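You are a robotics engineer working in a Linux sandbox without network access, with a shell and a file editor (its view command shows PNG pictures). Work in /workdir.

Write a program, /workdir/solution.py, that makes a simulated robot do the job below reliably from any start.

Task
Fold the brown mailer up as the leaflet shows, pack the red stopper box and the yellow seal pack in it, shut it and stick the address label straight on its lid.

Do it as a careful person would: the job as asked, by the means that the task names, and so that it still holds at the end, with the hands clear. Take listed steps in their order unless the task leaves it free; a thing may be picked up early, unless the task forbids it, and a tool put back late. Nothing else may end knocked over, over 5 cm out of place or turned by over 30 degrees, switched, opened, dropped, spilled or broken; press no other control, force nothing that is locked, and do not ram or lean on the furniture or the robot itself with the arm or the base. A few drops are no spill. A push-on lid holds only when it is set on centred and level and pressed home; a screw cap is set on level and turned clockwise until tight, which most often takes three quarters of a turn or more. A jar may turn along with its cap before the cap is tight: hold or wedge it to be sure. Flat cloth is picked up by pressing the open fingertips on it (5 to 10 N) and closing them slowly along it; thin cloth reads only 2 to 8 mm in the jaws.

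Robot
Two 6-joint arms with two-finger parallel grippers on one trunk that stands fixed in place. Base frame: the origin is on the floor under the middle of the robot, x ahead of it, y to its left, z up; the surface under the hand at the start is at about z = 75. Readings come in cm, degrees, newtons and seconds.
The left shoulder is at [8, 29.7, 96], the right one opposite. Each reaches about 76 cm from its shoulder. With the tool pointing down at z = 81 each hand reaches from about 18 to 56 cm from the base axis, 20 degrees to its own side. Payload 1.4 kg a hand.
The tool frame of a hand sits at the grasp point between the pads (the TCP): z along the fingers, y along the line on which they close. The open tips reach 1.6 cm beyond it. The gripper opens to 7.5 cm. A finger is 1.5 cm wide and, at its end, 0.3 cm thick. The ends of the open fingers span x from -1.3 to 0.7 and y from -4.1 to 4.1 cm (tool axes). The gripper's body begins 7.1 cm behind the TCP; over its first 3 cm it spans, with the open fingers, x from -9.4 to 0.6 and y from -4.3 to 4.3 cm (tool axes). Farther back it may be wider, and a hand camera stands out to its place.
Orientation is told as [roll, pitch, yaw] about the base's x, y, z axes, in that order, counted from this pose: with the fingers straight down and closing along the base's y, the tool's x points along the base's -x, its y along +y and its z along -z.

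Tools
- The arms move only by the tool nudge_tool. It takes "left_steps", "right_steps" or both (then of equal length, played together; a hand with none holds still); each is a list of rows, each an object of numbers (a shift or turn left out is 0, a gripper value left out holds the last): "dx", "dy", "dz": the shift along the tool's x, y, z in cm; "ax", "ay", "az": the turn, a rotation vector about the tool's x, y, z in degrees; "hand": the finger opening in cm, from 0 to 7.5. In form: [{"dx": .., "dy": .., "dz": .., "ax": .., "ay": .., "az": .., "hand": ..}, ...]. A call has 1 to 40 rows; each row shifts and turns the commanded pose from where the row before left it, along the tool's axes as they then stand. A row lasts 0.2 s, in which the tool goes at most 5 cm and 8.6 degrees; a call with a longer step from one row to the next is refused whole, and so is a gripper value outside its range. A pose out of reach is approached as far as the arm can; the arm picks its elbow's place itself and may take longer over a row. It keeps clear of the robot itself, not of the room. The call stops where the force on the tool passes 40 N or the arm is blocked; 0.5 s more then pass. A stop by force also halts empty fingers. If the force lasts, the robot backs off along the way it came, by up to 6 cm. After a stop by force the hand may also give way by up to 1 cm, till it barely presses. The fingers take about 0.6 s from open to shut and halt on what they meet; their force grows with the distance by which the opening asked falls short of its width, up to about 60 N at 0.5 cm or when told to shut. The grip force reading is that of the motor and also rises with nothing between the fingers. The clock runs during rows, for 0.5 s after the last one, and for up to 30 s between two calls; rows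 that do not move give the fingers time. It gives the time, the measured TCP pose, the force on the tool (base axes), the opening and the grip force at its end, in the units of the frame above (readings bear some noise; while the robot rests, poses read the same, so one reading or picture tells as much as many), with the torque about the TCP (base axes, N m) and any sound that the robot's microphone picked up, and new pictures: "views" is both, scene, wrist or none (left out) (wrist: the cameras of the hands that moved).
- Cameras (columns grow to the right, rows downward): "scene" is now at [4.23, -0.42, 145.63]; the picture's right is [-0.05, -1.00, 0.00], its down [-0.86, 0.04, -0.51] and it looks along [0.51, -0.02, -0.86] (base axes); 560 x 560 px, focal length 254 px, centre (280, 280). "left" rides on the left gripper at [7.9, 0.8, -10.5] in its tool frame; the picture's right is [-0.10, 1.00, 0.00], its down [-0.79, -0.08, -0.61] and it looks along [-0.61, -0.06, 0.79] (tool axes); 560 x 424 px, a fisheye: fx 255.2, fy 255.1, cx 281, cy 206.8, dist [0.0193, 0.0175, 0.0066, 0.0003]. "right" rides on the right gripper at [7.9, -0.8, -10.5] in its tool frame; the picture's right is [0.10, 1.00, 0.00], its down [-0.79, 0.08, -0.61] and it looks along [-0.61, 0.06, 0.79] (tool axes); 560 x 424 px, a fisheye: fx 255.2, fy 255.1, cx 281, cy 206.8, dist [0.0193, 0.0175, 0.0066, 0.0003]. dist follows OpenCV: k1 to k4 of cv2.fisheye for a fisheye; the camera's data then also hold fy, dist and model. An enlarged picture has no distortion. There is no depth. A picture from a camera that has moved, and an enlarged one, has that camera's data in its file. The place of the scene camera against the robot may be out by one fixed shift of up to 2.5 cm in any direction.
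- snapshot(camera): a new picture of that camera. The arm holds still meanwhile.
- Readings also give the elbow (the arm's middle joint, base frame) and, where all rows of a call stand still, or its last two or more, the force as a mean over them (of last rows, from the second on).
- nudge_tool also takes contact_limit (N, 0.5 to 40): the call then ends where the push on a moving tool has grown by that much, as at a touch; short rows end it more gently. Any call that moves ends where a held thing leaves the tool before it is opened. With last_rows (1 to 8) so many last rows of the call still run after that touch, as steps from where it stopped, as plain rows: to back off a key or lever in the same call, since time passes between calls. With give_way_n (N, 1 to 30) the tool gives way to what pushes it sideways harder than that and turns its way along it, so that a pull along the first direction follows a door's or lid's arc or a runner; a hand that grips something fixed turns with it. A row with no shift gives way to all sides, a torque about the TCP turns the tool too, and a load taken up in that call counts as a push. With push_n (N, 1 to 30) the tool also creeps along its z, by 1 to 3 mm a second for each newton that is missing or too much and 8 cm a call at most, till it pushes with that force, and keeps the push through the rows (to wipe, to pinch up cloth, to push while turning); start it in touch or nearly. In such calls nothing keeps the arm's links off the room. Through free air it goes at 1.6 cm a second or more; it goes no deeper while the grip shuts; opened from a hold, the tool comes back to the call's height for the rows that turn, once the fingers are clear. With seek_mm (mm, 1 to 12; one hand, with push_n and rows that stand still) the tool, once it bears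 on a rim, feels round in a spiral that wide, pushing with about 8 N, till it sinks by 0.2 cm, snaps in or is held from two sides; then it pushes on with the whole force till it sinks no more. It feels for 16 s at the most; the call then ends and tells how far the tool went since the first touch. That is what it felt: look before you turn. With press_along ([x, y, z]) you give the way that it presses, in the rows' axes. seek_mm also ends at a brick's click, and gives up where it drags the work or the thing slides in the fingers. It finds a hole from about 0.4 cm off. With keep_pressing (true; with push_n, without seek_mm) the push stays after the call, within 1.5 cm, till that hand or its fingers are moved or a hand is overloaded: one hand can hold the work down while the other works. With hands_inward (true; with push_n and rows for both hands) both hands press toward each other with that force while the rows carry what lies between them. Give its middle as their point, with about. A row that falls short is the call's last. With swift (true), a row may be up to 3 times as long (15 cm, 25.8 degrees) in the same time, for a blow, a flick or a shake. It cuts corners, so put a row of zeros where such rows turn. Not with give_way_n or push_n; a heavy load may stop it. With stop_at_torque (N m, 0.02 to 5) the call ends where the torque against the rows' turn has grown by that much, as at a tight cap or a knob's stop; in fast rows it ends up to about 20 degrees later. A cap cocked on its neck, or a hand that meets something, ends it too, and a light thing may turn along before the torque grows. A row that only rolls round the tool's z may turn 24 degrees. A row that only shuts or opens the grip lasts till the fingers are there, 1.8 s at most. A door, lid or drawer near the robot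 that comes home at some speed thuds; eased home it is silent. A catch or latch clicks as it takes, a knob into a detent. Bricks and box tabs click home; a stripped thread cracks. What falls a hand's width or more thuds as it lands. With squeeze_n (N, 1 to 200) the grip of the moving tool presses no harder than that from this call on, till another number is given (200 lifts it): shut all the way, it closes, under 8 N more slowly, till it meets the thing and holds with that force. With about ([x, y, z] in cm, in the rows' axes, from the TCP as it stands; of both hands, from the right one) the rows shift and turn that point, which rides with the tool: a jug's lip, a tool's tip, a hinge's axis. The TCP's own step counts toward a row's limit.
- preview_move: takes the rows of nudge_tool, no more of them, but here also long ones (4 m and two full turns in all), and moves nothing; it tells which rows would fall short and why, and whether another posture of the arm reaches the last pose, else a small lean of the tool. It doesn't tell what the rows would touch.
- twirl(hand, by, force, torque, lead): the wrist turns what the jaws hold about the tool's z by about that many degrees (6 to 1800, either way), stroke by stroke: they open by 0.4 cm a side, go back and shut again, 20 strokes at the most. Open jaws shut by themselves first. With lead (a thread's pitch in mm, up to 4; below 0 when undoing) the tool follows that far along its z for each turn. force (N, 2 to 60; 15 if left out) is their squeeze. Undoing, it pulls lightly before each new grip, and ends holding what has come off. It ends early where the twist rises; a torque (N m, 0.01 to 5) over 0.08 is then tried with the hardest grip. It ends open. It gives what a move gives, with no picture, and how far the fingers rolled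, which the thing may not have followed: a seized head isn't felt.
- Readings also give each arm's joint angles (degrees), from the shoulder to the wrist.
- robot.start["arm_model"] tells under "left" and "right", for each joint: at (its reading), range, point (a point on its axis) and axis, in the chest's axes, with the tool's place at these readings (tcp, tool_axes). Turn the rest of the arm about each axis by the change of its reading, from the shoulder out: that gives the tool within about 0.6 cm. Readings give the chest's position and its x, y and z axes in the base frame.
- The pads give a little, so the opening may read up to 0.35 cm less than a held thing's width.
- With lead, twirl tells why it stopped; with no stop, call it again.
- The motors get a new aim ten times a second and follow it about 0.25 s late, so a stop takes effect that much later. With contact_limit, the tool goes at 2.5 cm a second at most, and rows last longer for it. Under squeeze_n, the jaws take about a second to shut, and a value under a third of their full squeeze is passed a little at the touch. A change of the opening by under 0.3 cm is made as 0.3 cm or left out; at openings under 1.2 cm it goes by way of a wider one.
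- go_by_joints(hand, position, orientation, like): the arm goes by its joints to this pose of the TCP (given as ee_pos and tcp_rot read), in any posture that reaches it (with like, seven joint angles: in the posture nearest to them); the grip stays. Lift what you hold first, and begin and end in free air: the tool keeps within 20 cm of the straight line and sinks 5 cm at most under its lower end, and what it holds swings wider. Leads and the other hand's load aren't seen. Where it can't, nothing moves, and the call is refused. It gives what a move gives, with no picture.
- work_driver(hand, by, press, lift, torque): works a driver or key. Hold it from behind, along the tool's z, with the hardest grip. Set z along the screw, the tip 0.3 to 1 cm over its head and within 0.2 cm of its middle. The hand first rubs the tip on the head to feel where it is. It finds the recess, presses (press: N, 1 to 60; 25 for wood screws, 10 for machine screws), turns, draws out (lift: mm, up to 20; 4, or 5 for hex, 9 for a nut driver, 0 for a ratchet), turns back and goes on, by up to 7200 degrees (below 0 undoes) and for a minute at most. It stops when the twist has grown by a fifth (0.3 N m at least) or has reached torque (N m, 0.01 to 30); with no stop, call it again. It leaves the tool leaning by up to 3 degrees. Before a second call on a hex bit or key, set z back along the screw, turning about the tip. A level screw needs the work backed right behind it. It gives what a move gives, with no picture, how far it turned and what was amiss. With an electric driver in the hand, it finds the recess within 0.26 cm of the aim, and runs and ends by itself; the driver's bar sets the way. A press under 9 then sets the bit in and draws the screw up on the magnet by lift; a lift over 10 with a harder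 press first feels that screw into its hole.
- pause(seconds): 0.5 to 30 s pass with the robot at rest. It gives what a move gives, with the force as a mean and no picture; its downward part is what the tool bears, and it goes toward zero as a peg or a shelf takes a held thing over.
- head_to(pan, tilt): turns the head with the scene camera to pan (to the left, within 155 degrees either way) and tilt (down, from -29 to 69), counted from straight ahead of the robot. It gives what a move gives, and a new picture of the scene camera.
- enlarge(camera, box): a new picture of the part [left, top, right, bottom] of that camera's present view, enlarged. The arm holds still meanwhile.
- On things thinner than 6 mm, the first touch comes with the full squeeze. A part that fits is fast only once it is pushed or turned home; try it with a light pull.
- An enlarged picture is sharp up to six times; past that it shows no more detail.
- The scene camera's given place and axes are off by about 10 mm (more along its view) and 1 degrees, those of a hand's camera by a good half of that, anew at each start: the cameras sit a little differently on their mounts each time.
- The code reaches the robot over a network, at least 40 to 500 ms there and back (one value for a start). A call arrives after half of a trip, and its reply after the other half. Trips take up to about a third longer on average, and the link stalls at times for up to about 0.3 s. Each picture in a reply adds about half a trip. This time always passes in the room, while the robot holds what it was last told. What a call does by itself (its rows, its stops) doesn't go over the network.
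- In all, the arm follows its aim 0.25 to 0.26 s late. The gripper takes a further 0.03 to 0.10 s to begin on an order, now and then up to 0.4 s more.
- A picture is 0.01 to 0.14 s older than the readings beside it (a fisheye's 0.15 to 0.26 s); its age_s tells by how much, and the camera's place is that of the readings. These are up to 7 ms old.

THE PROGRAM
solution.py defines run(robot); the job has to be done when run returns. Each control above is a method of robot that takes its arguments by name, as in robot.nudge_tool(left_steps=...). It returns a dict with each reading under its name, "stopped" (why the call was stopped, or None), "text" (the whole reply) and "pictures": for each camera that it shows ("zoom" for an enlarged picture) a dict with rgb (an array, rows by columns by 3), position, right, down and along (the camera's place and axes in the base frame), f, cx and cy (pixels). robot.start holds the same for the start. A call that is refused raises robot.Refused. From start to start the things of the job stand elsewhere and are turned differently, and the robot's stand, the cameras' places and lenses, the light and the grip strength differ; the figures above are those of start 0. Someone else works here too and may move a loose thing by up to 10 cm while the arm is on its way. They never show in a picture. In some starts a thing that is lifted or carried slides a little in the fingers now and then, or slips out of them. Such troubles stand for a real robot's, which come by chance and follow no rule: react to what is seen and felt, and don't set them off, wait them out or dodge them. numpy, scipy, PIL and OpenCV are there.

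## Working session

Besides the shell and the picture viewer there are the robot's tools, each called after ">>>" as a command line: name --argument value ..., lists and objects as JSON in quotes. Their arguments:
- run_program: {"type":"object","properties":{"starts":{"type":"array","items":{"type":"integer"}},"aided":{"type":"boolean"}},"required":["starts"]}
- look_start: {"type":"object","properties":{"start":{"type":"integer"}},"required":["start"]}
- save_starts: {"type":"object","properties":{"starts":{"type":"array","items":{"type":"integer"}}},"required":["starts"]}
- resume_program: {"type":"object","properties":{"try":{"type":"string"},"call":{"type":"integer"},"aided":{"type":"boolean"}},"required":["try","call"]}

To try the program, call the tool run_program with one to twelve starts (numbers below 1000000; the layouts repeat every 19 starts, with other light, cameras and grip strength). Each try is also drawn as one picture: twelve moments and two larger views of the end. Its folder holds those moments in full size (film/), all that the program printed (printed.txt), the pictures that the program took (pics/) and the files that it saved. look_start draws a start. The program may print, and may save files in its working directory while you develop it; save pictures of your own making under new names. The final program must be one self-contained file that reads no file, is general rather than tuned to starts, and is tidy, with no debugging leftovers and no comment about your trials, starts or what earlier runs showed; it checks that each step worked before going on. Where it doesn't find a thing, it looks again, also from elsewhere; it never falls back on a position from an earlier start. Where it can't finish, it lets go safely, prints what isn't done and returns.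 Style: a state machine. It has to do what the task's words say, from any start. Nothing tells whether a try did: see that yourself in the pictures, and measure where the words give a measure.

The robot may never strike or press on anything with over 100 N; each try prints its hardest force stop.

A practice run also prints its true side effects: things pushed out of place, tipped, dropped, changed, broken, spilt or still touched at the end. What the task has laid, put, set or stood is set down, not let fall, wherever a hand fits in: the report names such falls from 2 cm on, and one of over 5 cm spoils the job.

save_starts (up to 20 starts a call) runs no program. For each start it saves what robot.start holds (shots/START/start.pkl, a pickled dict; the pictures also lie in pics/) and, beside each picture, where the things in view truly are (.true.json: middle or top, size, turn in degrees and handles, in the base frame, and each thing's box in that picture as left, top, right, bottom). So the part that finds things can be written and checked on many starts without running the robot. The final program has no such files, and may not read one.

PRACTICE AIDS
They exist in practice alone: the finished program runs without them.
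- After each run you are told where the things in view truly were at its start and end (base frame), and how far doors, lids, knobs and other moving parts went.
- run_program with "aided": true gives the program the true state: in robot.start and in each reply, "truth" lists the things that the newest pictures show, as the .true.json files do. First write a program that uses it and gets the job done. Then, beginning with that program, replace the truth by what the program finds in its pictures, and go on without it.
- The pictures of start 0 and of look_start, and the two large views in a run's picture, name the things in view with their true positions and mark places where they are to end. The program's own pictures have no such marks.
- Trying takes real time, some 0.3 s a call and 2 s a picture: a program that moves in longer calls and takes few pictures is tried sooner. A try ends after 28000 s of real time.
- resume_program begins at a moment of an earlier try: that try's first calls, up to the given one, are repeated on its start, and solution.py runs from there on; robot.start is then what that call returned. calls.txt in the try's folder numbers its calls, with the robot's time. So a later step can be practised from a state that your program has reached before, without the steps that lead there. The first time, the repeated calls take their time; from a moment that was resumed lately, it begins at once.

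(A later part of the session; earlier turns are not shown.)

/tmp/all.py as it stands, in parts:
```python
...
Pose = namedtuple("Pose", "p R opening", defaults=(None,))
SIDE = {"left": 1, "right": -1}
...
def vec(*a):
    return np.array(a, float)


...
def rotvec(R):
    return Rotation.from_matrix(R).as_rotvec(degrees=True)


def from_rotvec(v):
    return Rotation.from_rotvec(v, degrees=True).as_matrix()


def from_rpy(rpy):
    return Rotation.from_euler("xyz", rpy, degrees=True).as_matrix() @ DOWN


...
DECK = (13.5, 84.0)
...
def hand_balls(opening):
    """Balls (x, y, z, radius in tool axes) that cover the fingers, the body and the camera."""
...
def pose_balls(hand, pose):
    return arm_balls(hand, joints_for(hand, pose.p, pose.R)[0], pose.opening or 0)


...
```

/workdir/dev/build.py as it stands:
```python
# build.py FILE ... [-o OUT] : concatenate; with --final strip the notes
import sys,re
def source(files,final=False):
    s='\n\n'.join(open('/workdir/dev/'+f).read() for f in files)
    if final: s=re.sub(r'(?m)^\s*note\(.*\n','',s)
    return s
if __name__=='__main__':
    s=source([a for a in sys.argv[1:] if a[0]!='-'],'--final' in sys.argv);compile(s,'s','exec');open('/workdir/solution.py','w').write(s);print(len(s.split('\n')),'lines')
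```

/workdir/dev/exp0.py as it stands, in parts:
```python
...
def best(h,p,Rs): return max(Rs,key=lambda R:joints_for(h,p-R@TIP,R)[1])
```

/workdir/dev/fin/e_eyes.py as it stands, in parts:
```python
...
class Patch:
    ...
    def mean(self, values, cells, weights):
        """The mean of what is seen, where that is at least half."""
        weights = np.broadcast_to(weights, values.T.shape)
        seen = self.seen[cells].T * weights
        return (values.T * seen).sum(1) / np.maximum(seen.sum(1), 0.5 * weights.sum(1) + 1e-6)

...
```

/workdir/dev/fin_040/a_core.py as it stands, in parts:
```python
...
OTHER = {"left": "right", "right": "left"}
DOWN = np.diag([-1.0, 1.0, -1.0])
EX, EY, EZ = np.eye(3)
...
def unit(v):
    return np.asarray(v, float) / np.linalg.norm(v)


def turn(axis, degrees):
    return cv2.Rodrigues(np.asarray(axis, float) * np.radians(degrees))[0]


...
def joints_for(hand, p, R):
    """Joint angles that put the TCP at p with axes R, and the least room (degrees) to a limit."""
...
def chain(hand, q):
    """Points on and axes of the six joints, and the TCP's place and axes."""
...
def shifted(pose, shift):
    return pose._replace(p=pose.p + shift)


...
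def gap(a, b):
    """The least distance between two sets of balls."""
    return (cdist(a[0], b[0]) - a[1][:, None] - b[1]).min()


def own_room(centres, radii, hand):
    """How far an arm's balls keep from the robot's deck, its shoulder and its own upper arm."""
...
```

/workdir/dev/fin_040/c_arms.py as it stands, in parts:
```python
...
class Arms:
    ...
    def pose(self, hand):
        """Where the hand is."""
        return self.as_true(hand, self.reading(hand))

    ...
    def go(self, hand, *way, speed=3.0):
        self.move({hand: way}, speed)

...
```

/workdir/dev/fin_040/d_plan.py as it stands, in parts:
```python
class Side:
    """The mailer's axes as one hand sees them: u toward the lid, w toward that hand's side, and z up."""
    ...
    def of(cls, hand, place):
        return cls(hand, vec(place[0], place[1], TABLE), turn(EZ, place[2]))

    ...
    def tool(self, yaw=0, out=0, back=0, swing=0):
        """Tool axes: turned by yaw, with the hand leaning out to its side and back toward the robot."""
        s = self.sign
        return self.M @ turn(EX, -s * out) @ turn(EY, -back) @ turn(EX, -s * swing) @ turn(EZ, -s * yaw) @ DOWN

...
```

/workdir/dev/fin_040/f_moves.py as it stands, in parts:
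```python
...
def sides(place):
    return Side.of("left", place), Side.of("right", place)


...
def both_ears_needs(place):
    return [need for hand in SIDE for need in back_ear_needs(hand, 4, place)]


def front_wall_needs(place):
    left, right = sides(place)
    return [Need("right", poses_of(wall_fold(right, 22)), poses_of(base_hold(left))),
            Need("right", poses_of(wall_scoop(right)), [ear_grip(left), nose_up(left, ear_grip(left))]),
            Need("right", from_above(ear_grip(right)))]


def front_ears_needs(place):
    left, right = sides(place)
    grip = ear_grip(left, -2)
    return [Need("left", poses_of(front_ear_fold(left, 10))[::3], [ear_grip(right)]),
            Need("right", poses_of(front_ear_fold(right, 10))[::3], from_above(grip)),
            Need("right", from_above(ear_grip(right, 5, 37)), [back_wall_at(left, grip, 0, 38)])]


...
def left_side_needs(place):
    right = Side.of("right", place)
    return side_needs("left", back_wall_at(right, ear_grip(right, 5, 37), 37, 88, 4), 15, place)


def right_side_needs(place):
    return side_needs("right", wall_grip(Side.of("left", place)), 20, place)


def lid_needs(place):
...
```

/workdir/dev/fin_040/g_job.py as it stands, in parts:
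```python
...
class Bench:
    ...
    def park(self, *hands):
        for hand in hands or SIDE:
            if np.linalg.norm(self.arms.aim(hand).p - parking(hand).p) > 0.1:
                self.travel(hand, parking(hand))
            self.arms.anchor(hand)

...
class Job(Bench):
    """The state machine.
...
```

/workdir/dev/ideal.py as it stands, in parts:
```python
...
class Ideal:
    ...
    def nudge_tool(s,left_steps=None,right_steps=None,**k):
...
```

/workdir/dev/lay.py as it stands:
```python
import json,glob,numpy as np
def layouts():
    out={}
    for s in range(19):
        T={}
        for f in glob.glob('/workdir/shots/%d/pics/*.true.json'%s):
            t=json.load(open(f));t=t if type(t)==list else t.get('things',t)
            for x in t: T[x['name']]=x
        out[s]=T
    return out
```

```bash
cd /workdir/dev; cat > /tmp/d7.py <<'E'
import sys;sys.argv=sys.argv[:1]
exec(open('/workdir/dev/rp.py').read().split("if __name__")[0])
np.set_printoptions(suppress=True,precision=1,linewidth=200)
for run in ('040_start25','040_start29','040_start34','039_start12'):
    L=pickle.load(open('/workdir/runs/%s/log.pkl'%run,'rb'));S=pickle.load(open('/workdir/runs/%s/states.pkl'%run,'rb'))
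    told=None;prev=None
    for c,(n,k,r) in enumerate(L):
        if c in S: told={h:Pose(*p) for h,p in S[c][1]['told'].items()}
        if told is None: continue
        ev=[(a,b) for a,b in r.items() if 'out of reach' in a and (c==0 or L[c-1][2].get(a)!=b)]
        for h in SIDE:
            for i,w in enumerate(k.get(h+'_steps',[])):
                p=told[h];told[h]=Pose(p.p+p.R@vec(w['dx'],w['dy'],w['dz']),p.R@from_rotvec(vec(w['ax'],w['ay'],w['az'])))
                if ev and ev[0][0].startswith(h) and i+1==int(ev[0][1].split()[1]):
                    rd=Pose(vec(*r[h+'_ee_pos']),from_rpy(r[h+'_tcp_rot']));print(run,c+1,ev[0][1][-32:],'target-reading',told[h].p-rd.p,rotvec(told[h].R@rd.R.T),'step',told[h].p-p.p);told[h]=rd;break
        if r.get('stopped') and n=='nudge_tool': told={h:Pose(vec(*r[h+'_ee_pos']),from_rpy(r[h+'_tcp_rot'])) for h in SIDE}
        if n=='go_by_joints':
            h=k['hand'];a=L[c-1][2];print('      anchor',c+1,h,'before-after',vec(*a[h+'_ee_pos'])-r[h+'_ee_pos'],rotvec(from_rpy(a[h+'_tcp_rot'])@from_rpy(r[h+'_tcp_rot']).T))
E
python /tmp/d7.py
```

```text
040_start25 32 short by 0.9 cm and 0.0 degrees) target-reading [ 0.  -0.1 -1.2] [-0.1  0.2 -0.3] step [ 0.   0.  -0.9]
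      anchor 37 left before-after [ 0.1 -0.1 -0.2] [-0.  -0.1 -0.2]
040_start25 42 short by 0.8 cm and 0.0 degrees) target-reading [-0.1 -0.  -1. ] [-0.3  0.3  0.1] step [ 0.   0.  -0.9]
      anchor 47 left before-after [-0.  -0.1 -0.2] [-0.3  0.  -0.4]
040_start25 52 short by 0.8 cm and 0.0 degrees) target-reading [-0.  -0.1 -0.9] [-0.2 -0.2 -0.3] step [ 0.   0.  -0.9]
040_start29 136 short by 0.7 cm and 1.0 degrees) target-reading [0.8 0.3 0.6] [ 1.4 -1.7 -0.4] step [0.5 0.8 1.1]
      anchor 144 right before-after [-0.1 -0.1 -0.6] [ 0.1 -0.  -0.2]
040_start29 161 short by 0.2 cm and 4.0 degrees) target-reading [-0.5  0.1 -0.3] [ 0.6  0.9 -6. ] step [-0.2 -0.1  0. ]
040_start34 104 short by 0.4 cm and 0.0 degrees) target-reading [ 0.1 -0.2 -0.7] [-0.2 -0.1  0.4] step [ 0.2  0.  -0.8]
      anchor 112 right before-after [ 0.3 -0.  -0.2] [-0.4  0.7  0.9]
      anchor 141 right before-after [ 0.1 -0.3 -0.3] [-0.9 -0.   0.2]
      anchor 143 left before-after [ 0.  -0.2  0.6] [ 1.5  0.7 -0.2]
039_start12 47 short by 2.1 cm and 3.0 degrees) target-reading [0.9 1.5 1. ] [ 0.6 -3.5 -0.3] step [0.9 2.5 0.8]
039_start12 50 short by 0.8 cm and 0.0 degrees) target-reading [-0.5  0.7 -0.4] [-0.7  1.9  0. ] step [-0.5  0.4  0.4]
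      anchor 55 right before-after [-0.2 -0.1  0.1] [-0.9  0.8  0.2]
039_start12 61 short by 1.1 cm and 1.0 degrees) target-reading [ 0.7  0.9 -0.8] [-0.5  0.2 -0.3] step [1.2 2.4 0.8]
039_start12 64 short by 0.9 cm and 0.0 degrees) target-reading [-0.3  0.2  2.3] [ 0.6 -2.  -0.1] step [-0.2  0.2  0.8]
      anchor 69 right before-after [ 0.2  0.2 -0. ] [ 0.1 -0.3 -0. ]
039_start12 75 short by 2.0 cm and 3.0 degrees) target-reading [1.  1.7 1.2] [ 0.7 -4.3 -0.5] step [0.9 2.5 0.8]
```

```bash
cd /workdir/runs/040_start32; ls film | tr '\n' ' '; grep -v '^[0-9]*    \.' log.txt | tail -22 | cut -c1-200; cat /tmp/d3.py; cat ../../dev/fitg.py | head -30
```

```text
00_0s.png 01_13s.png 02_46s.png 03_54s.png 04_69s.png 05_88s.png 06_117s.png 07_170s.png 08_204s.png 09_241s.png 10_286s.png 11_323s.png 112 anchored left [0.1,-0.0,0.0] [0.0,0.1,-0.0] [-0.0,-0.1,-0.1]
112 == raise_front_wall 2 t 269.90
113   look 0.82 [38.4,6.2,-6.6] front wall -1
114 item yellow seal pack [24.1,38.1,-60.1] 1.80 1.00
115 item red stopper box [43.1,40.7,-2.9] 2.80 1.01
117   look 0.83 [38.4,6.2,-6.6]
120   T M [38.3,6.3,75.2] -7.0 0; Lbear 90; bwall 0
120   look 0.82 [38.4,6.5,-7.3]
121   !! stopped stopped in row 24 (right hand): the arm was blocked (arm near the robot's body); the commanded pose is now the measured one
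121 TROUBLE stopped in row 24 (right hand): the arm was blocked (arm near the robot's body); the commanded pose is now the measured one
129 anchored right [-0.0,-0.1,-0.1] [-0.0,-0.1,-0.1] [-0.2,0.2,-0.5]
131 anchored left [-0.1,0.1,0.1] [-0.1,0.0,0.0] [-0.0,-0.1,-0.1]
131 == raise_front_wall 3 t 307.10
132   T M [38.3,6.4,75.2] -8.0 0; Lbear 89
132   look 0.81 [38.4,6.5,-7.4] front wall -0
133 item yellow seal pack [24.1,38.1,-60.3] 1.80 1.00
134 item red stopper box [43.1,40.7,-3.0] 2.80 1.01
136   look 0.82 [38.4,6.5,-7.4]
139   T M [38.3,6.7,75.2] -8.0 0
139   look 0.83 [38.4,6.8,-7.9]
140   !! stopped stopped in row 25 (right hand): the arm was blocked (arm near the robot's body); the commanded pose is now the measured one
140 TROUBLE stopped in row 25 (right hand): the arm was blocked (arm near the robot's body); the commanded pose is now the measured one
import sys;ARG=sys.argv[1:];sys.argv=sys.argv[:1]
exec(open('/workdir/dev/rp.py').read().split("if __name__")[0])
np.set_printoptions(suppress=True,precision=1,linewidth=200)
for a in ARG:
    run,h,*cs=a.split(':')
    L=pickle.load(open('/workdir/runs/%s/log.pkl'%run,'rb'))
    for c in cs:
        r=L[int(c)-1][2];p,R=vec(*r[h+'_ee_pos']),from_rpy(r[h+'_tcp_rot']);q,room=joints_for(h,p,R);c_,rad=arm_balls(h,q,r[h+'_opening'])
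        i=(c_[:,2]-rad).argmin()
        print(run,c,'p',p,'q',np.array(r[h+'_joint angles']),'own %.1f'%own_room(c_,rad,h),'low',c_[i],rad[i],i,len(rad),'F',r[h+'_ft_force'],r[h+'_moment'])
import pickle,re,collections
from core import *
from scipy.optimize import minimize
def segd(a,b,c,d):
    # min distance between segments (batched), by sampling+projection
    t=np.linspace(0,1,9)[:,None,None];p=a+(b-a)*t;e=d-c
    s=np.clip(((p-c)*e).sum(-1)/np.maximum((e*e).sum(-1),1e-9),0,1)
    return np.linalg.norm(p-c-s[...,None]*e,axis=-1).min(0)
def parts(h,poses,o=7.5):
    O=collections.defaultdict(list);s=SIDE[h]
    for p,R in poses:
        q,_=joints_for(h,p,R);pts,dirs,_,_=chain(h,q);T=lambda *a:p+R@vec(*a)
        f=unit(pts[3]-pts[2]);up=np.cross(f,dirs[2])*-1
        f2=turn(dirs[2],13.76)@f;e2=pts[3]-f2*24.5
        for k,v in dict(upper=(pts[1],pts[2]),fore=(e2,pts[3]),link=(pts[3],pts[4]),motor=(T(-4.4,0,-16.6),T(-4.4,0,-10)),cam=(T(7.9,.8*s,-10.5),T(9,.8*s,-12)),
            f1=(T(0,(o/2+.15),1.3),T(0,(o/2+.15),-7)),f2=(T(0,-(o/2+.15),1.3),T(0,-(o/2+.15),-7)),w1=(T(0,(o/2+.15),1.3),T(-8,(o/2+.15),-7)),w2=(T(0,-(o/2+.15),1.3),T(-8,-(o/2+.15),-7)),b1=(T(0,3.5,-8.5),T(-8.5,3.5,-8.5)),b2=(T(0,-3.5,-8.5),T(-8.5,-3.5,-8.5))).items(): O[k].append(v)
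    return {k:np.array(v).transpose(1,0,2) for k,v in O.items()}
if __name__=='__main__':
  ok=[];bad=[];ok2=[];bad2=[]
  for f in ('016_start9','016_start28'):
    for W,r in pickle.load(open('../runs/%s/prev.pkl'%f,'rb')):
        ms=re.findall(r'(left|right) hand would fall short: row (\d+)[^(]*\(row \d+: ([^;]*);',r)
        n=len(W['left']);first=min([int(m[1]) for m in ms]+[n+1])
        if 'REF' in r: continue
        why=[m for m in ms if int(m[1])==first]
        if len(W)==1:
            ok+=W['left'][max(0,first-8):first-1:2]+W['left'][max(0,first-2):first-1]
            if why and 'body' in why[0][2] and first>8: bad.append(W['left'][first-1])
        else:
            if first>9:
```

View /workdir/runs/040_start32/film/11_323s.png

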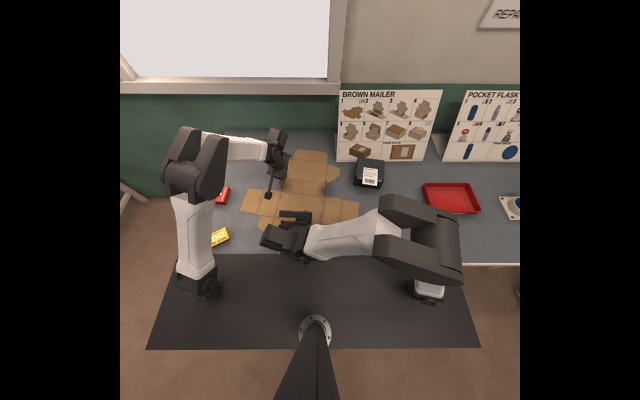

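```bash
cd /workdir/dev; python /tmp/d3.py 040_start32:right:121:140 040_start25:left:32 040_start34:right:104; python /tmp/d4.py 040_start32 121 121; ls /workdir/runs/040_start32 | head -20; sed -n 1,60p ideal.py
```

```text
040_start32 121 p [27.   4.1 86.3] q [ 75.8  23.    0.  118.5   8.9 129.3 -24.8] own 2.1 low [25.1  4.7 82.7] 0.5 0 87 F [-0.2, -0.1, -0.1] [-0.01, -0.01, 0.01]
040_start32 140 p [26.9  4.7 86.1] q [ 76.1  24.5   0.  116.6  10.1 129.6 -24.1] own 1.9 low [25.   5.2 82.5] 0.5 0 87 F [-1.0, 0.0, -0.7] [0.02, 0.01, 0.0]
040_start25 32 p [21.8 22.2 81.6] q [  9.5  -5.5   0.  151.2  35.2  58.3 -76.7] own 1.0 low [25.5 21.8 80. ] 0.5 0 87 F [-0.3, 1.0, 0.7] [0.0, 0.05, 0.02]
040_start34 104 p [27.7  3.  83.9] q [ 70.   17.    0.  140.3 -24.3 111.8 -45.9] own 0.8 low [25.7  3.3 80.4] 0.5 0 87 F [-0.2, -0.2, 1.4] [-0.02, 0.0, -0.02]
121 l told [49.8 14.2 79.1] off [0.  0.  0.2] rot [-0.2 -0.1 -0.1] F [ 0.1  0.6 -0.5] q [19.8 40.  96.1 19.  93.6 13.5] STOP
121 r told [24.8  5.9 85.7] off [ 2.2 -1.7  0.6] rot [-0.8  1.8 -3.5] F [-0.2 -0.1 -0.1] q [ 80.   24.6 119.    5.4 131.  -25. ] STOP
calls.txt
film
film.png
log.pkl
log.txt
pics
printed.txt
solution.py
states.pkl
"""Ideal-world dry run of the whole job: arms follow exactly, looks confirm the belief."""
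import sys,pickle,time,traceback;sys.path.insert(0,'/workdir/dev')
from build import source
from lay import layouts
exec(compile(source(['fin/%s.py'%f for f in 'a_core b_shape c_arms d_plan e_eyes f_moves g_job'.split()]),'/tmp/all.py','exec'))
open('/tmp/all.py','w').write(source(['fin/%s.py'%f for f in 'a_core b_shape c_arms d_plan e_eyes f_moves g_job'.split()]))
from guard import body_room,arm_room
VERB=0
def fmt(a): return ' '.join('%.1f'%x if isinstance(x,(float,np.floating)) else str(np.round(x,1).tolist()).replace(' ','') if isinstance(x,np.ndarray) else str(x) for x in a)
def note(*a):
    if VERB or a[0] in ('stations','aside','shove','TROUBLE','label grasp') or (a[0]=='route' and a[3]>1.5): print('    ',fmt(a))
class Ideal:
    class Refused(Exception): pass
    def __init__(s,r):
        s.cmd={h:Pose(vec(*r[h+'_ee_pos']),from_rpy(r[h+'_tcp_rot'])) for h in SIDE};s.open={h:7.5 for h in SIDE};s.t=0;s.job=None;s.low={};s.width=None;s.start=s.reply();s.calls=0
    def reply(s):
        r={'time':s.t,'stopped':None}
        for h in SIDE:
            p,R=s.cmd[h][:2];r.update({h+'_ee_pos':p.tolist(),h+'_tcp_rot':Rotation.from_matrix(R@DOWN).as_euler('xyz',degrees=True).tolist(),h+'_opening':max(s.open[h],s.width[1] if s.width and s.width[0]==h else .22),h+'_joint angles':[0]*7})
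        return r
    def worst(s,k,v):
        fr=[f.name for f in traceback.extract_stack() if f.filename=='/tmp/all.py' and f.name not in('call','play','move','go','work','run','reach')]
        key=(k,'/'.join(fr[:3]));s.low[key]=min(s.low.get(key,99),v)
    def nudge_tool(s,left_steps=None,right_steps=None,**k):
        rows={h:r for h,r in (('left',left_steps),('right',right_steps)) if r};n=len(next(iter(rows.values())));s.t+=.2*n+.5+.3;s.calls+=1
        assert n<=40 and all(len(r)==n for r in rows.values())
        for i in range(n):
            for h,rr in rows.items():
                w=rr[i];p,R=s.cmd[h][:2];dp=vec(*[w.get(k,0) for k in ('dx','dy','dz')]);dr=vec(*[w.get(k,0) for k in ('ax','ay','az')])
                assert np.linalg.norm(dp)<=5 and np.linalg.norm(dr)<=8.6 and 0<=w.get('hand',0)<=7.5,w
                s.cmd[h]=Pose(p+R@dp,R@from_rotvec(dr));s.open[h]=w.get('hand',s.open[h])
                q,room=joints_for(h,*s.cmd[h][:2]);b=arm_balls(h,q,s.open[h])
                if room<2: s.worst('J'+h[0],room)
                o=own_room(*b,h)
                if o<-1.5: s.worst('body'+h[0],o)
                if s.job.room:
                    c=s.job.room.clearance(*b)
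                    if c<.8: s.worst('fixed'+h[0],c)
                    for nm,it in s.job.items.items():
                        if not (s.job.load and s.job.load[0]==nm) and not any(f.name in('pick','set_down','set_on_table','put_in') for f in traceback.extract_stack()):
                            c=(cdist(b[0],item_points(it)).min(1)-b[1]).min()
                            if c<-.2: s.worst(nm[:3]+h[0],c)
            g=gap(*[pose_balls(h,opened(s.cmd[h],s.open[h])) for h in SIDE])
            if g<1: s.worst('arms',g)
        return s.reply()
LAY=layouts();ROOMS=pickle.load(open('/workdir/dev/rooms.pkl','rb'))
class Mock(Job):
    def survey(s):
        T=s.T;m=T['brown mailer'];s.room=None;s.shape=Shape(vec(*m['centre'][:2],75),turn(EZ,m['yaw']+90),{})
        s.eyes.sight=lambda *a:1
        for h in SIDE: s.sight(h)
        s.items={n:Item(vec(*T[n]['centre'][:2],wrap(2*T[n]['yaw'])/2),SIZES[n]) for n in SIZES};l=T['address label'];s.lab=lab=vec(*l['centre'][:2],wrap(l['yaw']+90))
        if s.k in ROOMS: s.room=Room(s.arms,*ROOMS[s.k])
        else:
            feeder=vec(*put(vec(4.15,0,0),lab)[:2],lab[2]);s.room=Room(s.arms,rectangle({11:29,16:31,9:24}.get(s.k,17.5),84,-60,42),np.vstack([block_points(feeder,feeder[2],FEEDER),put(corners(LABEL,FEEDER[2]),lab)]))
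        s.eyes.search=lambda f:lab;s.eyes.label_at=lambda *a:((0,0,0),.9 if s.arms.opening('right')<.3 and s.arms.aim('right').p[1]>-25 or s.stuck else 0);s.stuck=0
        t=time.time();s.plan();print('     plan %.1fs'%(time.time()-t));return s.fold_back_ears
    def look(s,ranges=()):
        s.arms.robot.t+=2
        c=s.room.clearance(put(s.card(),s.place)) if s.room else 9
```

```bash
cd /workdir/dev; sed -n 60,100p ideal.py; cat > /tmp/g1.py <<'E'
import sys;sys.argv=sys.argv[:1]
exec(open('/workdir/dev/rp.py').read().split("if __name__")[0])
np.set_printoptions(suppress=True,precision=1,linewidth=200)
import collections
def group(o):
    n=len(hand_balls(o));return ['f']*(n-18)+['b']*12+['m']*2+['st']*3+['cam']+['w']*3+['fore']*6+['up']*6
B=[];OK=[]
for W,r in pickle.load(open('/workdir/runs/016_start28/prev.pkl','rb')):
    if 'REF' in r or len(W)==1: continue
    ms=re.findall(r'(left|right) hand would fall short: row (\d+)[^(]*\(row \d+: ([^;]*); short by ([\d.]+)',r)
    n=len(W['left']);first=min([int(m[1]) for m in ms]+[n+1]);why=[m for m in ms if int(m[1])==first]
    if first<10 or not why or 'other arm' not in why[0][2]: continue
    out=[]
    for i in (first-2,first-1):
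        a,b=[pose_balls(h,Pose(*W[h][i],7.5)) for h in SIDE];D=cdist(a[0],b[0])-a[1][:,None]-b[1];g=group(7.5);i,j=np.unravel_index(D.argmin(),D.shape);out.append((D.min(),tuple(sorted((g[i],g[j])))))
    B.append(out)
print(len(B));C=collections.defaultdict(list)
for a,b in B: C[b[1]].append((a[0],b[0]))
for k,v in sorted(C.items(),key=lambda x:-len(x[1])): v=np.array(v);print(k,len(v),'last ok',np.percentile(v[:,0],(0,50,100)),'first bad',np.percentile(v[:,1],(0,50,90,100)))
for run,c in (('040_start29',136),('040_start29',161)):
    r=pickle.load(open('/workdir/runs/%s/log.pkl'%run,'rb'))[c-1][2]
    a,b=[pose_balls(h,Pose(vec(*r[h+'_ee_pos']),from_rpy(r[h+'_tcp_rot']),r[h+'_opening'])) for h in SIDE];D=cdist(a[0],b[0])-a[1][:,None]-b[1];g=group(7.5);i,j=np.unravel_index(D.argmin(),D.shape);print(c,D.min(),g[i],g[j],r['left_opening'],r['right_opening'])
E
python /tmp/g1.py
```

```text
        c=s.room.clearance(put(s.card(),s.place)) if s.room else 9
        if c<1: s.arms.robot.worst('card',c)
    def find(s,n): s.arms.robot.t+=2;return s.items[n]
    def pick(s,n,h,g):
        g0=s.arms.grip
        def grip(*a): s.arms.robot.width=(h,s.items[n].size[1]);g0(*a)
        s.arms.grip=grip;super().pick(n,h,g);s.arms.grip=g0
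    def set_down(s,*a): super().set_down(*a);s.arms.robot.width=None
    def seat_tabs(s,h,c): s.arms.clicks+=1;super().seat_tabs(h,c)
    def take_label(s): r=super().take_label();s.stuck=1;return r
    def tuck_in(s,h):
        p=s.arms.point;side=s.side('right');s.arms.point=lambda *a:side.at(*tuck_spot(sys._getframe(1).f_locals['lid'])) if 'lid' in sys._getframe(1).f_locals else p(*a);super().tuck_in(h);s.arms.point=p
    def scoop_front_wall(s): super().scoop_front_wall()
if __name__=='__main__':
    VERB='-v' in sys.argv
    for k in [int(a) for a in sys.argv[1:] if a[0]!='-'] or range(19):
        t0=time.time();R=Ideal(pickle.load(open('/workdir/shots/%d/start.pkl'%k,'rb')));J=Mock(R);R.job=J;J.T=LAY[k];J.k=k;print('== layout',k,flush=True)
        try: J.run()
        except Exception: traceback.print_exc()
        print('     t %.0f calls %d cpu %.0f'%(R.t,R.calls,time.time()-t0),'; '.join('%s %s %.1f'%(*a,v) for a,v in R.low.items()),flush=True)
89
('b', 'f') 21 last ok [-2.7 -0.7  5. ] first bad [-2.7 -0.8  3.4  4.2]
('f', 'f') 14 last ok [-1.2  1.4  6.2] first bad [-1.6  0.7  4.2  5.7]
('f', 'w') 12 last ok [-0.3  2.7  7.2] first bad [-0.2  1.7  5.7  6.3]
('cam', 'w') 9 last ok [-1.5  2.6  5.6] first bad [-2.2  2.   3.1  5.1]
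('cam', 'f') 7 last ok [-2.6 -0.6  6.2] first bad [-2.8 -1.6  2.7  5.2]
('w', 'w') 6 last ok [2.9 4.3 6.4] first bad [1.8 3.5 4.6 5.4]
('fore', 'w') 4 last ok [-1.3  0.6  1. ] first bad [-1.9 -0.   0.2  0.3]
('b', 'b') 4 last ok [-2.2 -1.3  5.7] first bad [-2.6 -1.5  2.9  4.8]
('b', 'w') 4 last ok [3.  5.7 7.6] first bad [2.1 4.8 6.5 6.7]
('b', 'cam') 2 last ok [2.2 2.3 2.4] first bad [1.7 1.8 2.  2. ]
('cam', 'm') 2 last ok [-2.5 -1.6 -0.6] first bad [-3.3 -2.4 -1.8 -1.6]
('f', 'm') 2 last ok [-2.2 -1.1 -0. ] first bad [-2.  -1.3 -0.8 -0.7]
('cam', 'st') 1 last ok [-2.9 -2.9 -2.9] first bad [-2.7 -2.7 -2.7 -2.7]
('f', 'fore') 1 last ok [5. 5. 5.] first bad [4.3 4.3 4.3 4.3]
136 0.9088292222259702 b f 0.0 7.42
161 3.049996210656571 b cam 0.2 0.2
```

```bash
cd /workdir/dev; cat > x4.py <<'E'
def run(robot):
    import pickle
    J=Job(robot);A=J.arms;J.park();g=np.random.default_rng(int(abs(robot.start['left_ee_pos'][0])*100));out=[];out2=[]
    def rows(h,way):
        R=[];last=A.told[h]
        for w in way:
            R.append({**dict(zip(("dx","dy","dz","ax","ay","az"),np.r_[(w.p-last.p)@last.R,rotvec(last.R.T@w.R)].tolist())),'hand':float(w.opening)});last=w
        return R
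    def route(h,pose,n=7):
        a,b=joints_for(h,*A.told[h][:2])[0],joints_for(h,*pose[:2])[0]
        return [Pose(*chain(h,q)[2:],pose.opening) for q in np.linspace(a,b,n+1)[1:]]
    side=Side.of('left',np.zeros(3))
    while len(out)<520:
        o=g.choice([0,7.5,7.5])
        if g.random()<.3: R=turn(EZ,g.uniform(-15,15))@side.tool(90,0,g.uniform(30,50),g.uniform(0,30))
        else: R=turn(EZ,g.uniform(-180,180))@turn(EY,-g.uniform(-20,50))@turn(EX,g.uniform(-15,15))@DOWN
        p=vec(45,g.uniform(-8,50),g.uniform(77,84))
        while p[0]>12 and own_room(*pose_balls('left',Pose(p,R,o)),'left')>5: p[0]-=.5
        d=unit(vec(-1,0,-g.uniform(0,.8)));line=[Pose(p+d*i,R,o) for i in range(12)]
        top=Pose(p+(4,0,10),R,o)
        if min(joints_for('left',w.p,w.R)[1] for w in [top]+line[:9])<3: continue
        way=route('left',top)+line
        try: r=robot.preview_move(left_steps=rows('left',way))['text']
        except robot.Refused as e: r='REF'+str(e)
        out.append(([tuple(w) for w in way],r))
    def pairs(place):
        l,r=sides(place);N=front_wall_needs(place)[:2]+front_ears_needs(place)+left_side_needs(place)+right_side_needs(place)+both_ears_needs(place)+lid_needs(place)
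        return [n for n in N if n.other]
    while len(out2)<420:
        N=pairs(vec(g.uniform(38,43),g.uniform(-2,5),0));k=g.integers(len(N));h,poses,other=N[k];b=other[-1];oh=OTHER[h]
        a=sorted([poses[i] for i in g.integers(len(poses),size=3)],key=lambda a:gap(pose_balls(h,a),pose_balls(oh,b)))[0]
        a=Pose(a.p+g.normal(0,1,3)+8*EZ,from_rotvec(g.normal(0,4,3))@a.R,a.opening or 0);b=Pose(b.p+8*EZ,from_rotvec(g.normal(0,4,3))@b.R,b.opening or 0)
        if gap(pose_balls(h,a),pose_balls(oh,b))>8: continue
        d=unit(vec(0,SIDE[h],0)+g.normal(0,.3,3));steps=np.arange(9,-6,-1.)
        W={h:[shifted(a,d*s/2) for s in steps],oh:[shifted(b,-d*s/2) for s in steps]}
        if min(joints_for(x,w.p,w.R)[1] for x in W for w in W[x][::4])<2: continue
        W={x:route(x,shifted(W[x][0],vec(0,5*SIDE[x],0)))+W[x] for x in W}
        try: r=robot.preview_move(**{x+'_steps':rows(x,W[x]) for x in W})['text']
        except robot.Refused as e: r='REF'+str(e)
        out2.append(({x:[tuple(w) for w in W[x]] for x in W},r,k))
    pickle.dump((out,out2),open('prev.pkl','wb'))
    R=side.tool(0,0,0);p=vec(30,20,76.6)
    A.go('left',*route('left',Pose(p+12*EZ,R,0)),Pose(p+1.5*EZ,R,0));A.go('left',Pose(p-3.5*EZ,R,0),speed=.5)
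    def show(t,r): print(t,r['left_ee_pos'],r['left_ft_force'],[v for k,v in r.items() if 'out of' in k],r['stopped'])
    show('pressed',robot.nudge_tool(left_steps=[{}]*2))
    show('guard',robot.nudge_tool(left_steps=[{'dx':.5}]*16))
    show('zero',robot.nudge_tool(left_steps=[{}]*3))
    show('up',robot.nudge_tool(left_steps=[{'dz':-1}]*8))
E
python build.py fin/a_core.py fin/b_shape.py fin/c_arms.py fin/d_plan.py fin/e_eyes.py fin/f_moves.py fin/z_dev.py fin/g_job.py x4.py; python - <<'E'
import ast;ast.parse(open('/workdir/solution.py').read())
E
```

```text
2523 lines
```

>>> run_program --starts '[9]'

```text
start 9: the program ran to its end; ended at 239 s after 948 calls; force stops 0; side effects: none; picture: runs/041_start9/film.png
truly, at the start (base frame, cm): brown mailer middle [35.9, -0.1, 75.1], turned -85.0 degrees; red stopper box middle [49.5, 30.2, 76.4], turned 166.0 degrees; brown mailer inside top [36.3, 0.0, 75.3], turned -85.0 degrees; yellow seal pack middle [71.4, 25.8, 75.9], turned 138.0 degrees; address label middle [41.0, -39.5, 82.5], turned -91.0 degrees; brown mailer right front ear middle [27.5, -13.1, 75.1], turned to -0.0 degrees (shut 90.0, open 0.0); brown mailer right outer wall middle [37.1, -13.4, 75.1], turned to 0.0 degrees (shut 90.0, open 0.0); brown mailer front wall middle [26.2, -0.9, 75.1], turned to 0.0 degrees (shut 90.0, open 0.0); brown mailer right wall top middle [37.5, -17.3, 75.1], turned to 0.0 degrees (shut 90.0, open 0.0); brown mailer right inner wall middle [37.8, -21.1, 75.1], turned to 0.0 degrees (shut 90.0, open 0.0); brown mailer right back ear middle [46.5, -11.4, 75.1], turned to 0.0 degrees (shut 90.0, open 0.0); brown mailer back wall middle [45.5, 0.8, 75.1], turned to -0.0 degrees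 (shut 90.0, open 0.0); brown mailer left front ear middle [25.2, 11.3, 75.1], turned to -0.0 degrees (shut 90.0, open 0.0); brown mailer left outer wall middle [34.6, 13.3, 75.1], turned to 0.0 degrees (shut 90.0, open 0.0); brown mailer right lid wing middle [56.1, -9.6, 75.1], turned to 0.0 degrees (shut 90.0, open 0.0); brown mailer left back ear middle [44.3, 13.0, 75.1], turned to 0.0 degrees (shut 90.0, open 0.0)
truly, at the end (base frame, cm): brown mailer middle [35.8, 0.0, 75.2], turned -84.0 degrees; red stopper box middle [49.5, 30.2, 76.4], turned 166.0 degrees; brown mailer inside top [36.2, 0.0, 75.3], turned -84.0 degrees; yellow seal pack middle [71.4, 25.8, 75.9], turned 138.0 degrees; address label middle [41.0, -39.5, 82.5], turned -91.0 degrees; brown mailer left inner wall middle [33.7, 21.0, 75.2], turned to 0.2 degrees (shut 90.0, open 0.0); brown mailer left wall top middle [34.1, 17.2, 75.2], turned to -0.1 degrees (shut 90.0, open 0.0); brown mailer left front ear middle [25.0, 11.3, 75.2], turned to 0.0 degrees (shut 90.0, open 0.0); brown mailer left outer wall middle [34.5, 13.3, 75.2], turned to 0.0 degrees (shut 90.0, open 0.0); brown mailer left back ear middle [44.1, 13.1, 75.2], turned to 0.0 degrees (shut 90.0, open 0.0); brown mailer front wall middle [26.1, -1.0, 75.2], turned to 0.0 degrees (shut 90.0, open 0.0); brown mailer back wall middle [45.4, 0.9, 75.2], turned to -0.0 degrees (shut 90.0, open 0.0); brown mailer left lid wing middle [53.8, 13.2, 75.2], turned to -0.0 degrees (shut 90.0, open 0.0); label feeder middle [45.0, -39.6, 78.7], turned -91.0 degrees; brown mailer right front ear middle [27.4, -13.1, 75.2], turned to 0.0 degrees (shut 90.0, open 0.0); brown mailer lid middle [54.9, 1.9, 75.1], turned to 0.0 degrees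 (shut 90.0, open 0.0)
truly, parts that move: brown mailer right front ear turns from 90 (shut) to 0 (open) degrees: -0 at the start, -0 to -0 on the way, 0 at the end; brown mailer right outer wall turns from 90 (shut) to 0 (open) degrees: 0 at the start, 0 to 0 on the way, 0 at the end; brown mailer front wall turns from 90 (shut) to 0 (open) degrees: 0 at the start, 0 to 0 on the way, 0 at the end; brown mailer right wall top turns from 90 (shut) to 0 (open) degrees: 0 at the start, 0 to 0 on the way, 0 at the end; brown mailer right inner wall turns from 90 (shut) to 0 (open) degrees: 0 at the start, 0 to 0 on the way, 0 at the end; brown mailer right back ear turns from 90 (shut) to 0 (open) degrees: 0 at the start, 0 to 0 on the way, 0 at the end; brown mailer back wall turns from 90 (shut) to 0 (open) degrees: -0 at the start, -0.1 to -0 on the way, -0 at the end; brown mailer left front ear turns from 90 (shut) to 0 (open) degrees: -0 at the start, -0 to -0 on the way, 0 at the end
pressed [29.99, 19.69, 76.53] [-1.7, 1.7, 31.3] [] None
guard [29.33, 19.67, 76.32] [2.7, 3.5, 33.1] ["row 8 (row 8: the arm would meet the robot's body; short by 0.5 cm and 0.0 degrees)"] None
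zero [29.33, 19.67, 76.32] [2.7, 2.4, 33.4] [] None
up [26.62, 20.27, 80.96] [0.3, 0.0, -1.0] [] None
```

```bash
cd /workdir/dev; cat > gfit.py <<'E'
import sys;sys.argv=sys.argv[:1]
exec(open('/workdir/dev/rp.py').read().split("if __name__")[0])
np.set_printoptions(suppress=True,precision=1,linewidth=200)
import collections
O1,O2=pickle.load(open('/workdir/runs/041_start9/prev.pkl','rb'))
def parse(r): return [(h,int(n),w,float(s)) for h,n,w,s in re.findall(r'(left|right) hand would fall short: row (\d+)[^(]*\(row \d+: ([^;]*); short by ([\d.]+)',r)]
def group(o):
    n=len(hand_balls(o));return np.array(['f']*(n-18)+['b']*12+['m']*2+['st']*3+['cam']+['w']*3+['fore']*6+['up']*6)
def lerp(a,b,s):
    L=np.linalg.norm(b[0]-a[0]);return Pose(b[0]+(a[0]-b[0])*min(1,s/L),b[1],b[2])
B1=[];why=collections.Counter();FREE=[]
for W,r in O1:
    m=parse(r)
    if not m: why['none' if 'REF' not in r else 'ref']+=1;FREE.append(Pose(*W[-1]));continue
    h,n,w,s=m[0];why[w,n>8]+=1
    if n>8 and 'body' in w: B1.append(lerp(W[n-2],W[n-1],s))
B2=[];FREE2=[]
for W,r,k in O2:
    m=sorted(parse(r),key=lambda x:x[1])
    if not m: why['none2']+=1;FREE2.append([Pose(*W[x][-1]) for x in SIDE]);continue
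    h,n,w,s=m[0];why[2,w,n>8]+=1
    if n>8 and 'other' in w:
        S={x:max([q[3] for q in m if q[0]==x and q[1]==n]+[0]) for x in SIDE};B2.append(([lerp(W[x][n-2],W[x][n-1],S[x]) for x in SIDE],k))
if __name__=='__main__':
    print(why)
    C=collections.defaultdict(list)
    for P in B1:
        c,rad=pose_balls('left',P);dx,dz=c[:-6,0]-DECK[0],c[:-6,2]-DECK[1];deck=np.hypot(np.maximum(dx,0),np.maximum(dz,0))+np.minimum(np.maximum(dx,dz),0)-rad[:-6]
        i=deck.argmin();o=own_room(c,rad,'left');C[group(P.opening)[i] if deck[i]-2.5<=o+1e-6 else 'arm',P.opening].append(o)
    for k,v in sorted(C.items(),key=lambda x:-len(x[1])): print(k,len(v),np.percentile(v,(0,10,50,90,100)))
    C=collections.defaultdict(list)
    for (a,b),k in B2:
        A,Bb=pose_balls('left',a),pose_balls('right',b);D=cdist(A[0],Bb[0])-A[1][:,None]-Bb[1];i,j=np.unravel_index(D.argmin(),D.shape);C[k].append((D.min(),'-'.join(sorted((group(a.opening)[i],group(b.opening)[j])))))
    for k,v in sorted(C.items()): print(k,len(v),np.percentile([x[0] for x in v],(0,10,50,90,100)),collections.Counter(x[1] for x in v).most_common(3))
E
python gfit.py
```

```text
Counter({("the arm would meet the robot's body", True): 465, 'none2': 380, 'none': 55, (2, 'the arm would meet the other arm', True): 39, (2, 'joint 4 at its end (1 is at the shoulder)', True): 1})
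(np.str_('f'), np.float64(7.5)) 170 [-3.8 -2.5 -1.3 -0.4  0.5]
(np.str_('cam'), np.float64(7.5)) 108 [-3.7 -2.1 -0.8  0.2  0.5]
(np.str_('cam'), np.float64(0.0)) 60 [-4.1 -2.2 -1.   0.3  1. ]
(np.str_('b'), np.float64(0.0)) 50 [-3.  -0.4  0.2  1.   1.4]
(np.str_('f'), np.float64(0.0)) 33 [-2.1  0.3  0.7  1.2  1.8]
(np.str_('w'), np.float64(7.5)) 17 [-0.3 -0.3  0.   0.2  0.3]
(np.str_('w'), np.float64(0.0)) 9 [-0.3 -0.2 -0.1  0.3  0.4]
(np.str_('b'), np.float64(7.5)) 8 [-1.  -0.7 -0.5  0.   0.1]
('arm', np.float64(0.0)) 5 [-1.8 -1.5 -1.  -0.1  0.1]
('arm', np.float64(7.5)) 4 [-1.7 -1.6 -1.2 -0.4 -0.1]
(np.str_('m'), np.float64(7.5)) 1 [0.3 0.3 0.3 0.3 0.3]
0 2 [0.9 0.9 0.9 0.9 0.9] [('f-w', 1), ('f-fore', 1)]
2 17 [-0.3  0.9  2.1  4.4  4.9] [('b-cam', 6), ('b-b', 6), ('cam-f', 3)]
6 6 [0.4 1.4 3.8 4.3 4.6] [('b-f', 5), ('b-b', 1)]
8 9 [2.1 2.2 3.5 6.  6.4] [('b-f', 6), ('b-b', 3)]
9 2 [2.1 2.3 3.  3.7 3.9] [('b-w', 1), ('b-f', 1)]
10 2 [2.3 2.3 2.5 2.6 2.7] [('b-w', 1), ('f-w', 1)]
11 1 [-1.3 -1.3 -1.3 -1.3 -1.3] [('f-fore', 1)]
```

```bash
cd /workdir/dev; cat > /tmp/g2.py <<'E'
exec(open('/workdir/dev/gfit.py').read().split("if __name__=='__main__':\n    print(why)")[0])
print(collections.Counter(r[:110] for W,r,k in O2 if not parse(r)).most_common(4))
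print(np.percentile([gap(pose_balls('left',a),pose_balls('right',b)) for a,b in FREE2],(0,10,50,90,100)))
D=[P for P in B1 if (lambda c,r:(lambda dx,dz:(np.hypot(np.maximum(dx,0),np.maximum(dz,0))+np.minimum(np.maximum(dx,dz),0)-r[:-6]).min()-2.5<=own_room(c,r,'left')+1)(c[:-6,0]-13.5,c[:-6,2]-84))(*pose_balls('left',P))]
p=np.array([P.p for P in D]);R=np.array([P.R for P in D]);o=np.array([P.opening for P in D])
def model(x):
    S=x[2:].reshape(-1,5);c=np.broadcast_to(S[:,:3],(len(p),len(S),3)).copy();c[...,1]+=o[:,None]*S[:,4]
    w=p[:,None]+np.einsum('nij,nkj->nki',R,c);dx,dz=w[...,0]-x[0],w[...,2]-x[1]
    return np.hypot(np.maximum(dx,0),np.maximum(dz,0))+np.minimum(np.maximum(dx,dz),0)-S[:,3]
g=np.random.default_rng(0);best=None
base=np.array([(0,0,0,3.5,.5),(0,0,0,3.5,-.5),(0,2,-8,5,0),(0,-2,-8,5,0),(-8,2,-8,5,0),(-8,-2,-8,5,0),(8.5,0,-11,5,0),(-4.4,0,-16.6,6.3,0),(0,1,-4,4,.5),(0,-1,-4,4,-.5),(-5,1,-4,4,.5),(-5,-1,-4,4,-.5)],float)
for t in range(8):
    x0=np.r_[13.5,84,(base+g.normal(0,.7,base.shape)*(1,1,1,.5,0)).ravel()];x=x0
    for T in (.4,.1,.02):
        f=lambda x:np.r_[-T*np.log(np.exp(-np.clip(model(x),-5,12)/T).sum(1)),(x-x0)*.03]
        s=least_squares(f,x,loss='soft_l1',f_scale=.1,max_nfev=40);x=s.x
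    e=model(x).min(1)
    if best is None or abs(e).mean()<best[0]: best=abs(e).mean(),x,e
_,x,e=best;print(best[0],np.percentile(e,(0,5,50,95,100)),x[:2]);print(np.c_[x[2:].reshape(-1,5),np.bincount(model(x).argmin(1),minlength=12)])
E
python /tmp/g2.py
```

```text
[('every row is in reach', 380)]
[-4.6 -0.7  1.8  3.7  8.3]
0.1978573987766788 [-3.2 -0.4  0.   0.3  0.9] [15.8 85.2]
[[ -3.6  -1.5   0.   -0.2   0.    4. ]
 [  0.   -0.4  -3.4   2.    0.1  32. ]
 [ -3.1   1.9 -10.    4.2  -0.2  27. ]
 [ -0.5  -2.3  -7.4   2.3   0.   58. ]
 [ -9.3   0.7  -7.9   2.5   0.1  11. ]
 [ -7.9  -3.1  -7.8   2.    0.   87. ]
 [  8.7   0.9 -12.1   2.1   0.  134. ]
 [ -3.6   1.6 -15.4   5.3  -0.   37. ]
 [ -0.1  -0.5  -7.    0.7   0.6  24. ]
 [  1.3  -2.   -3.2   0.2  -0.   23. ]
 [ -9.3   3.1  -2.2  -0.2  -0.5  13. ]
 [ -4.6  -1.6  -4.6   1.9   0.   10. ]]
```

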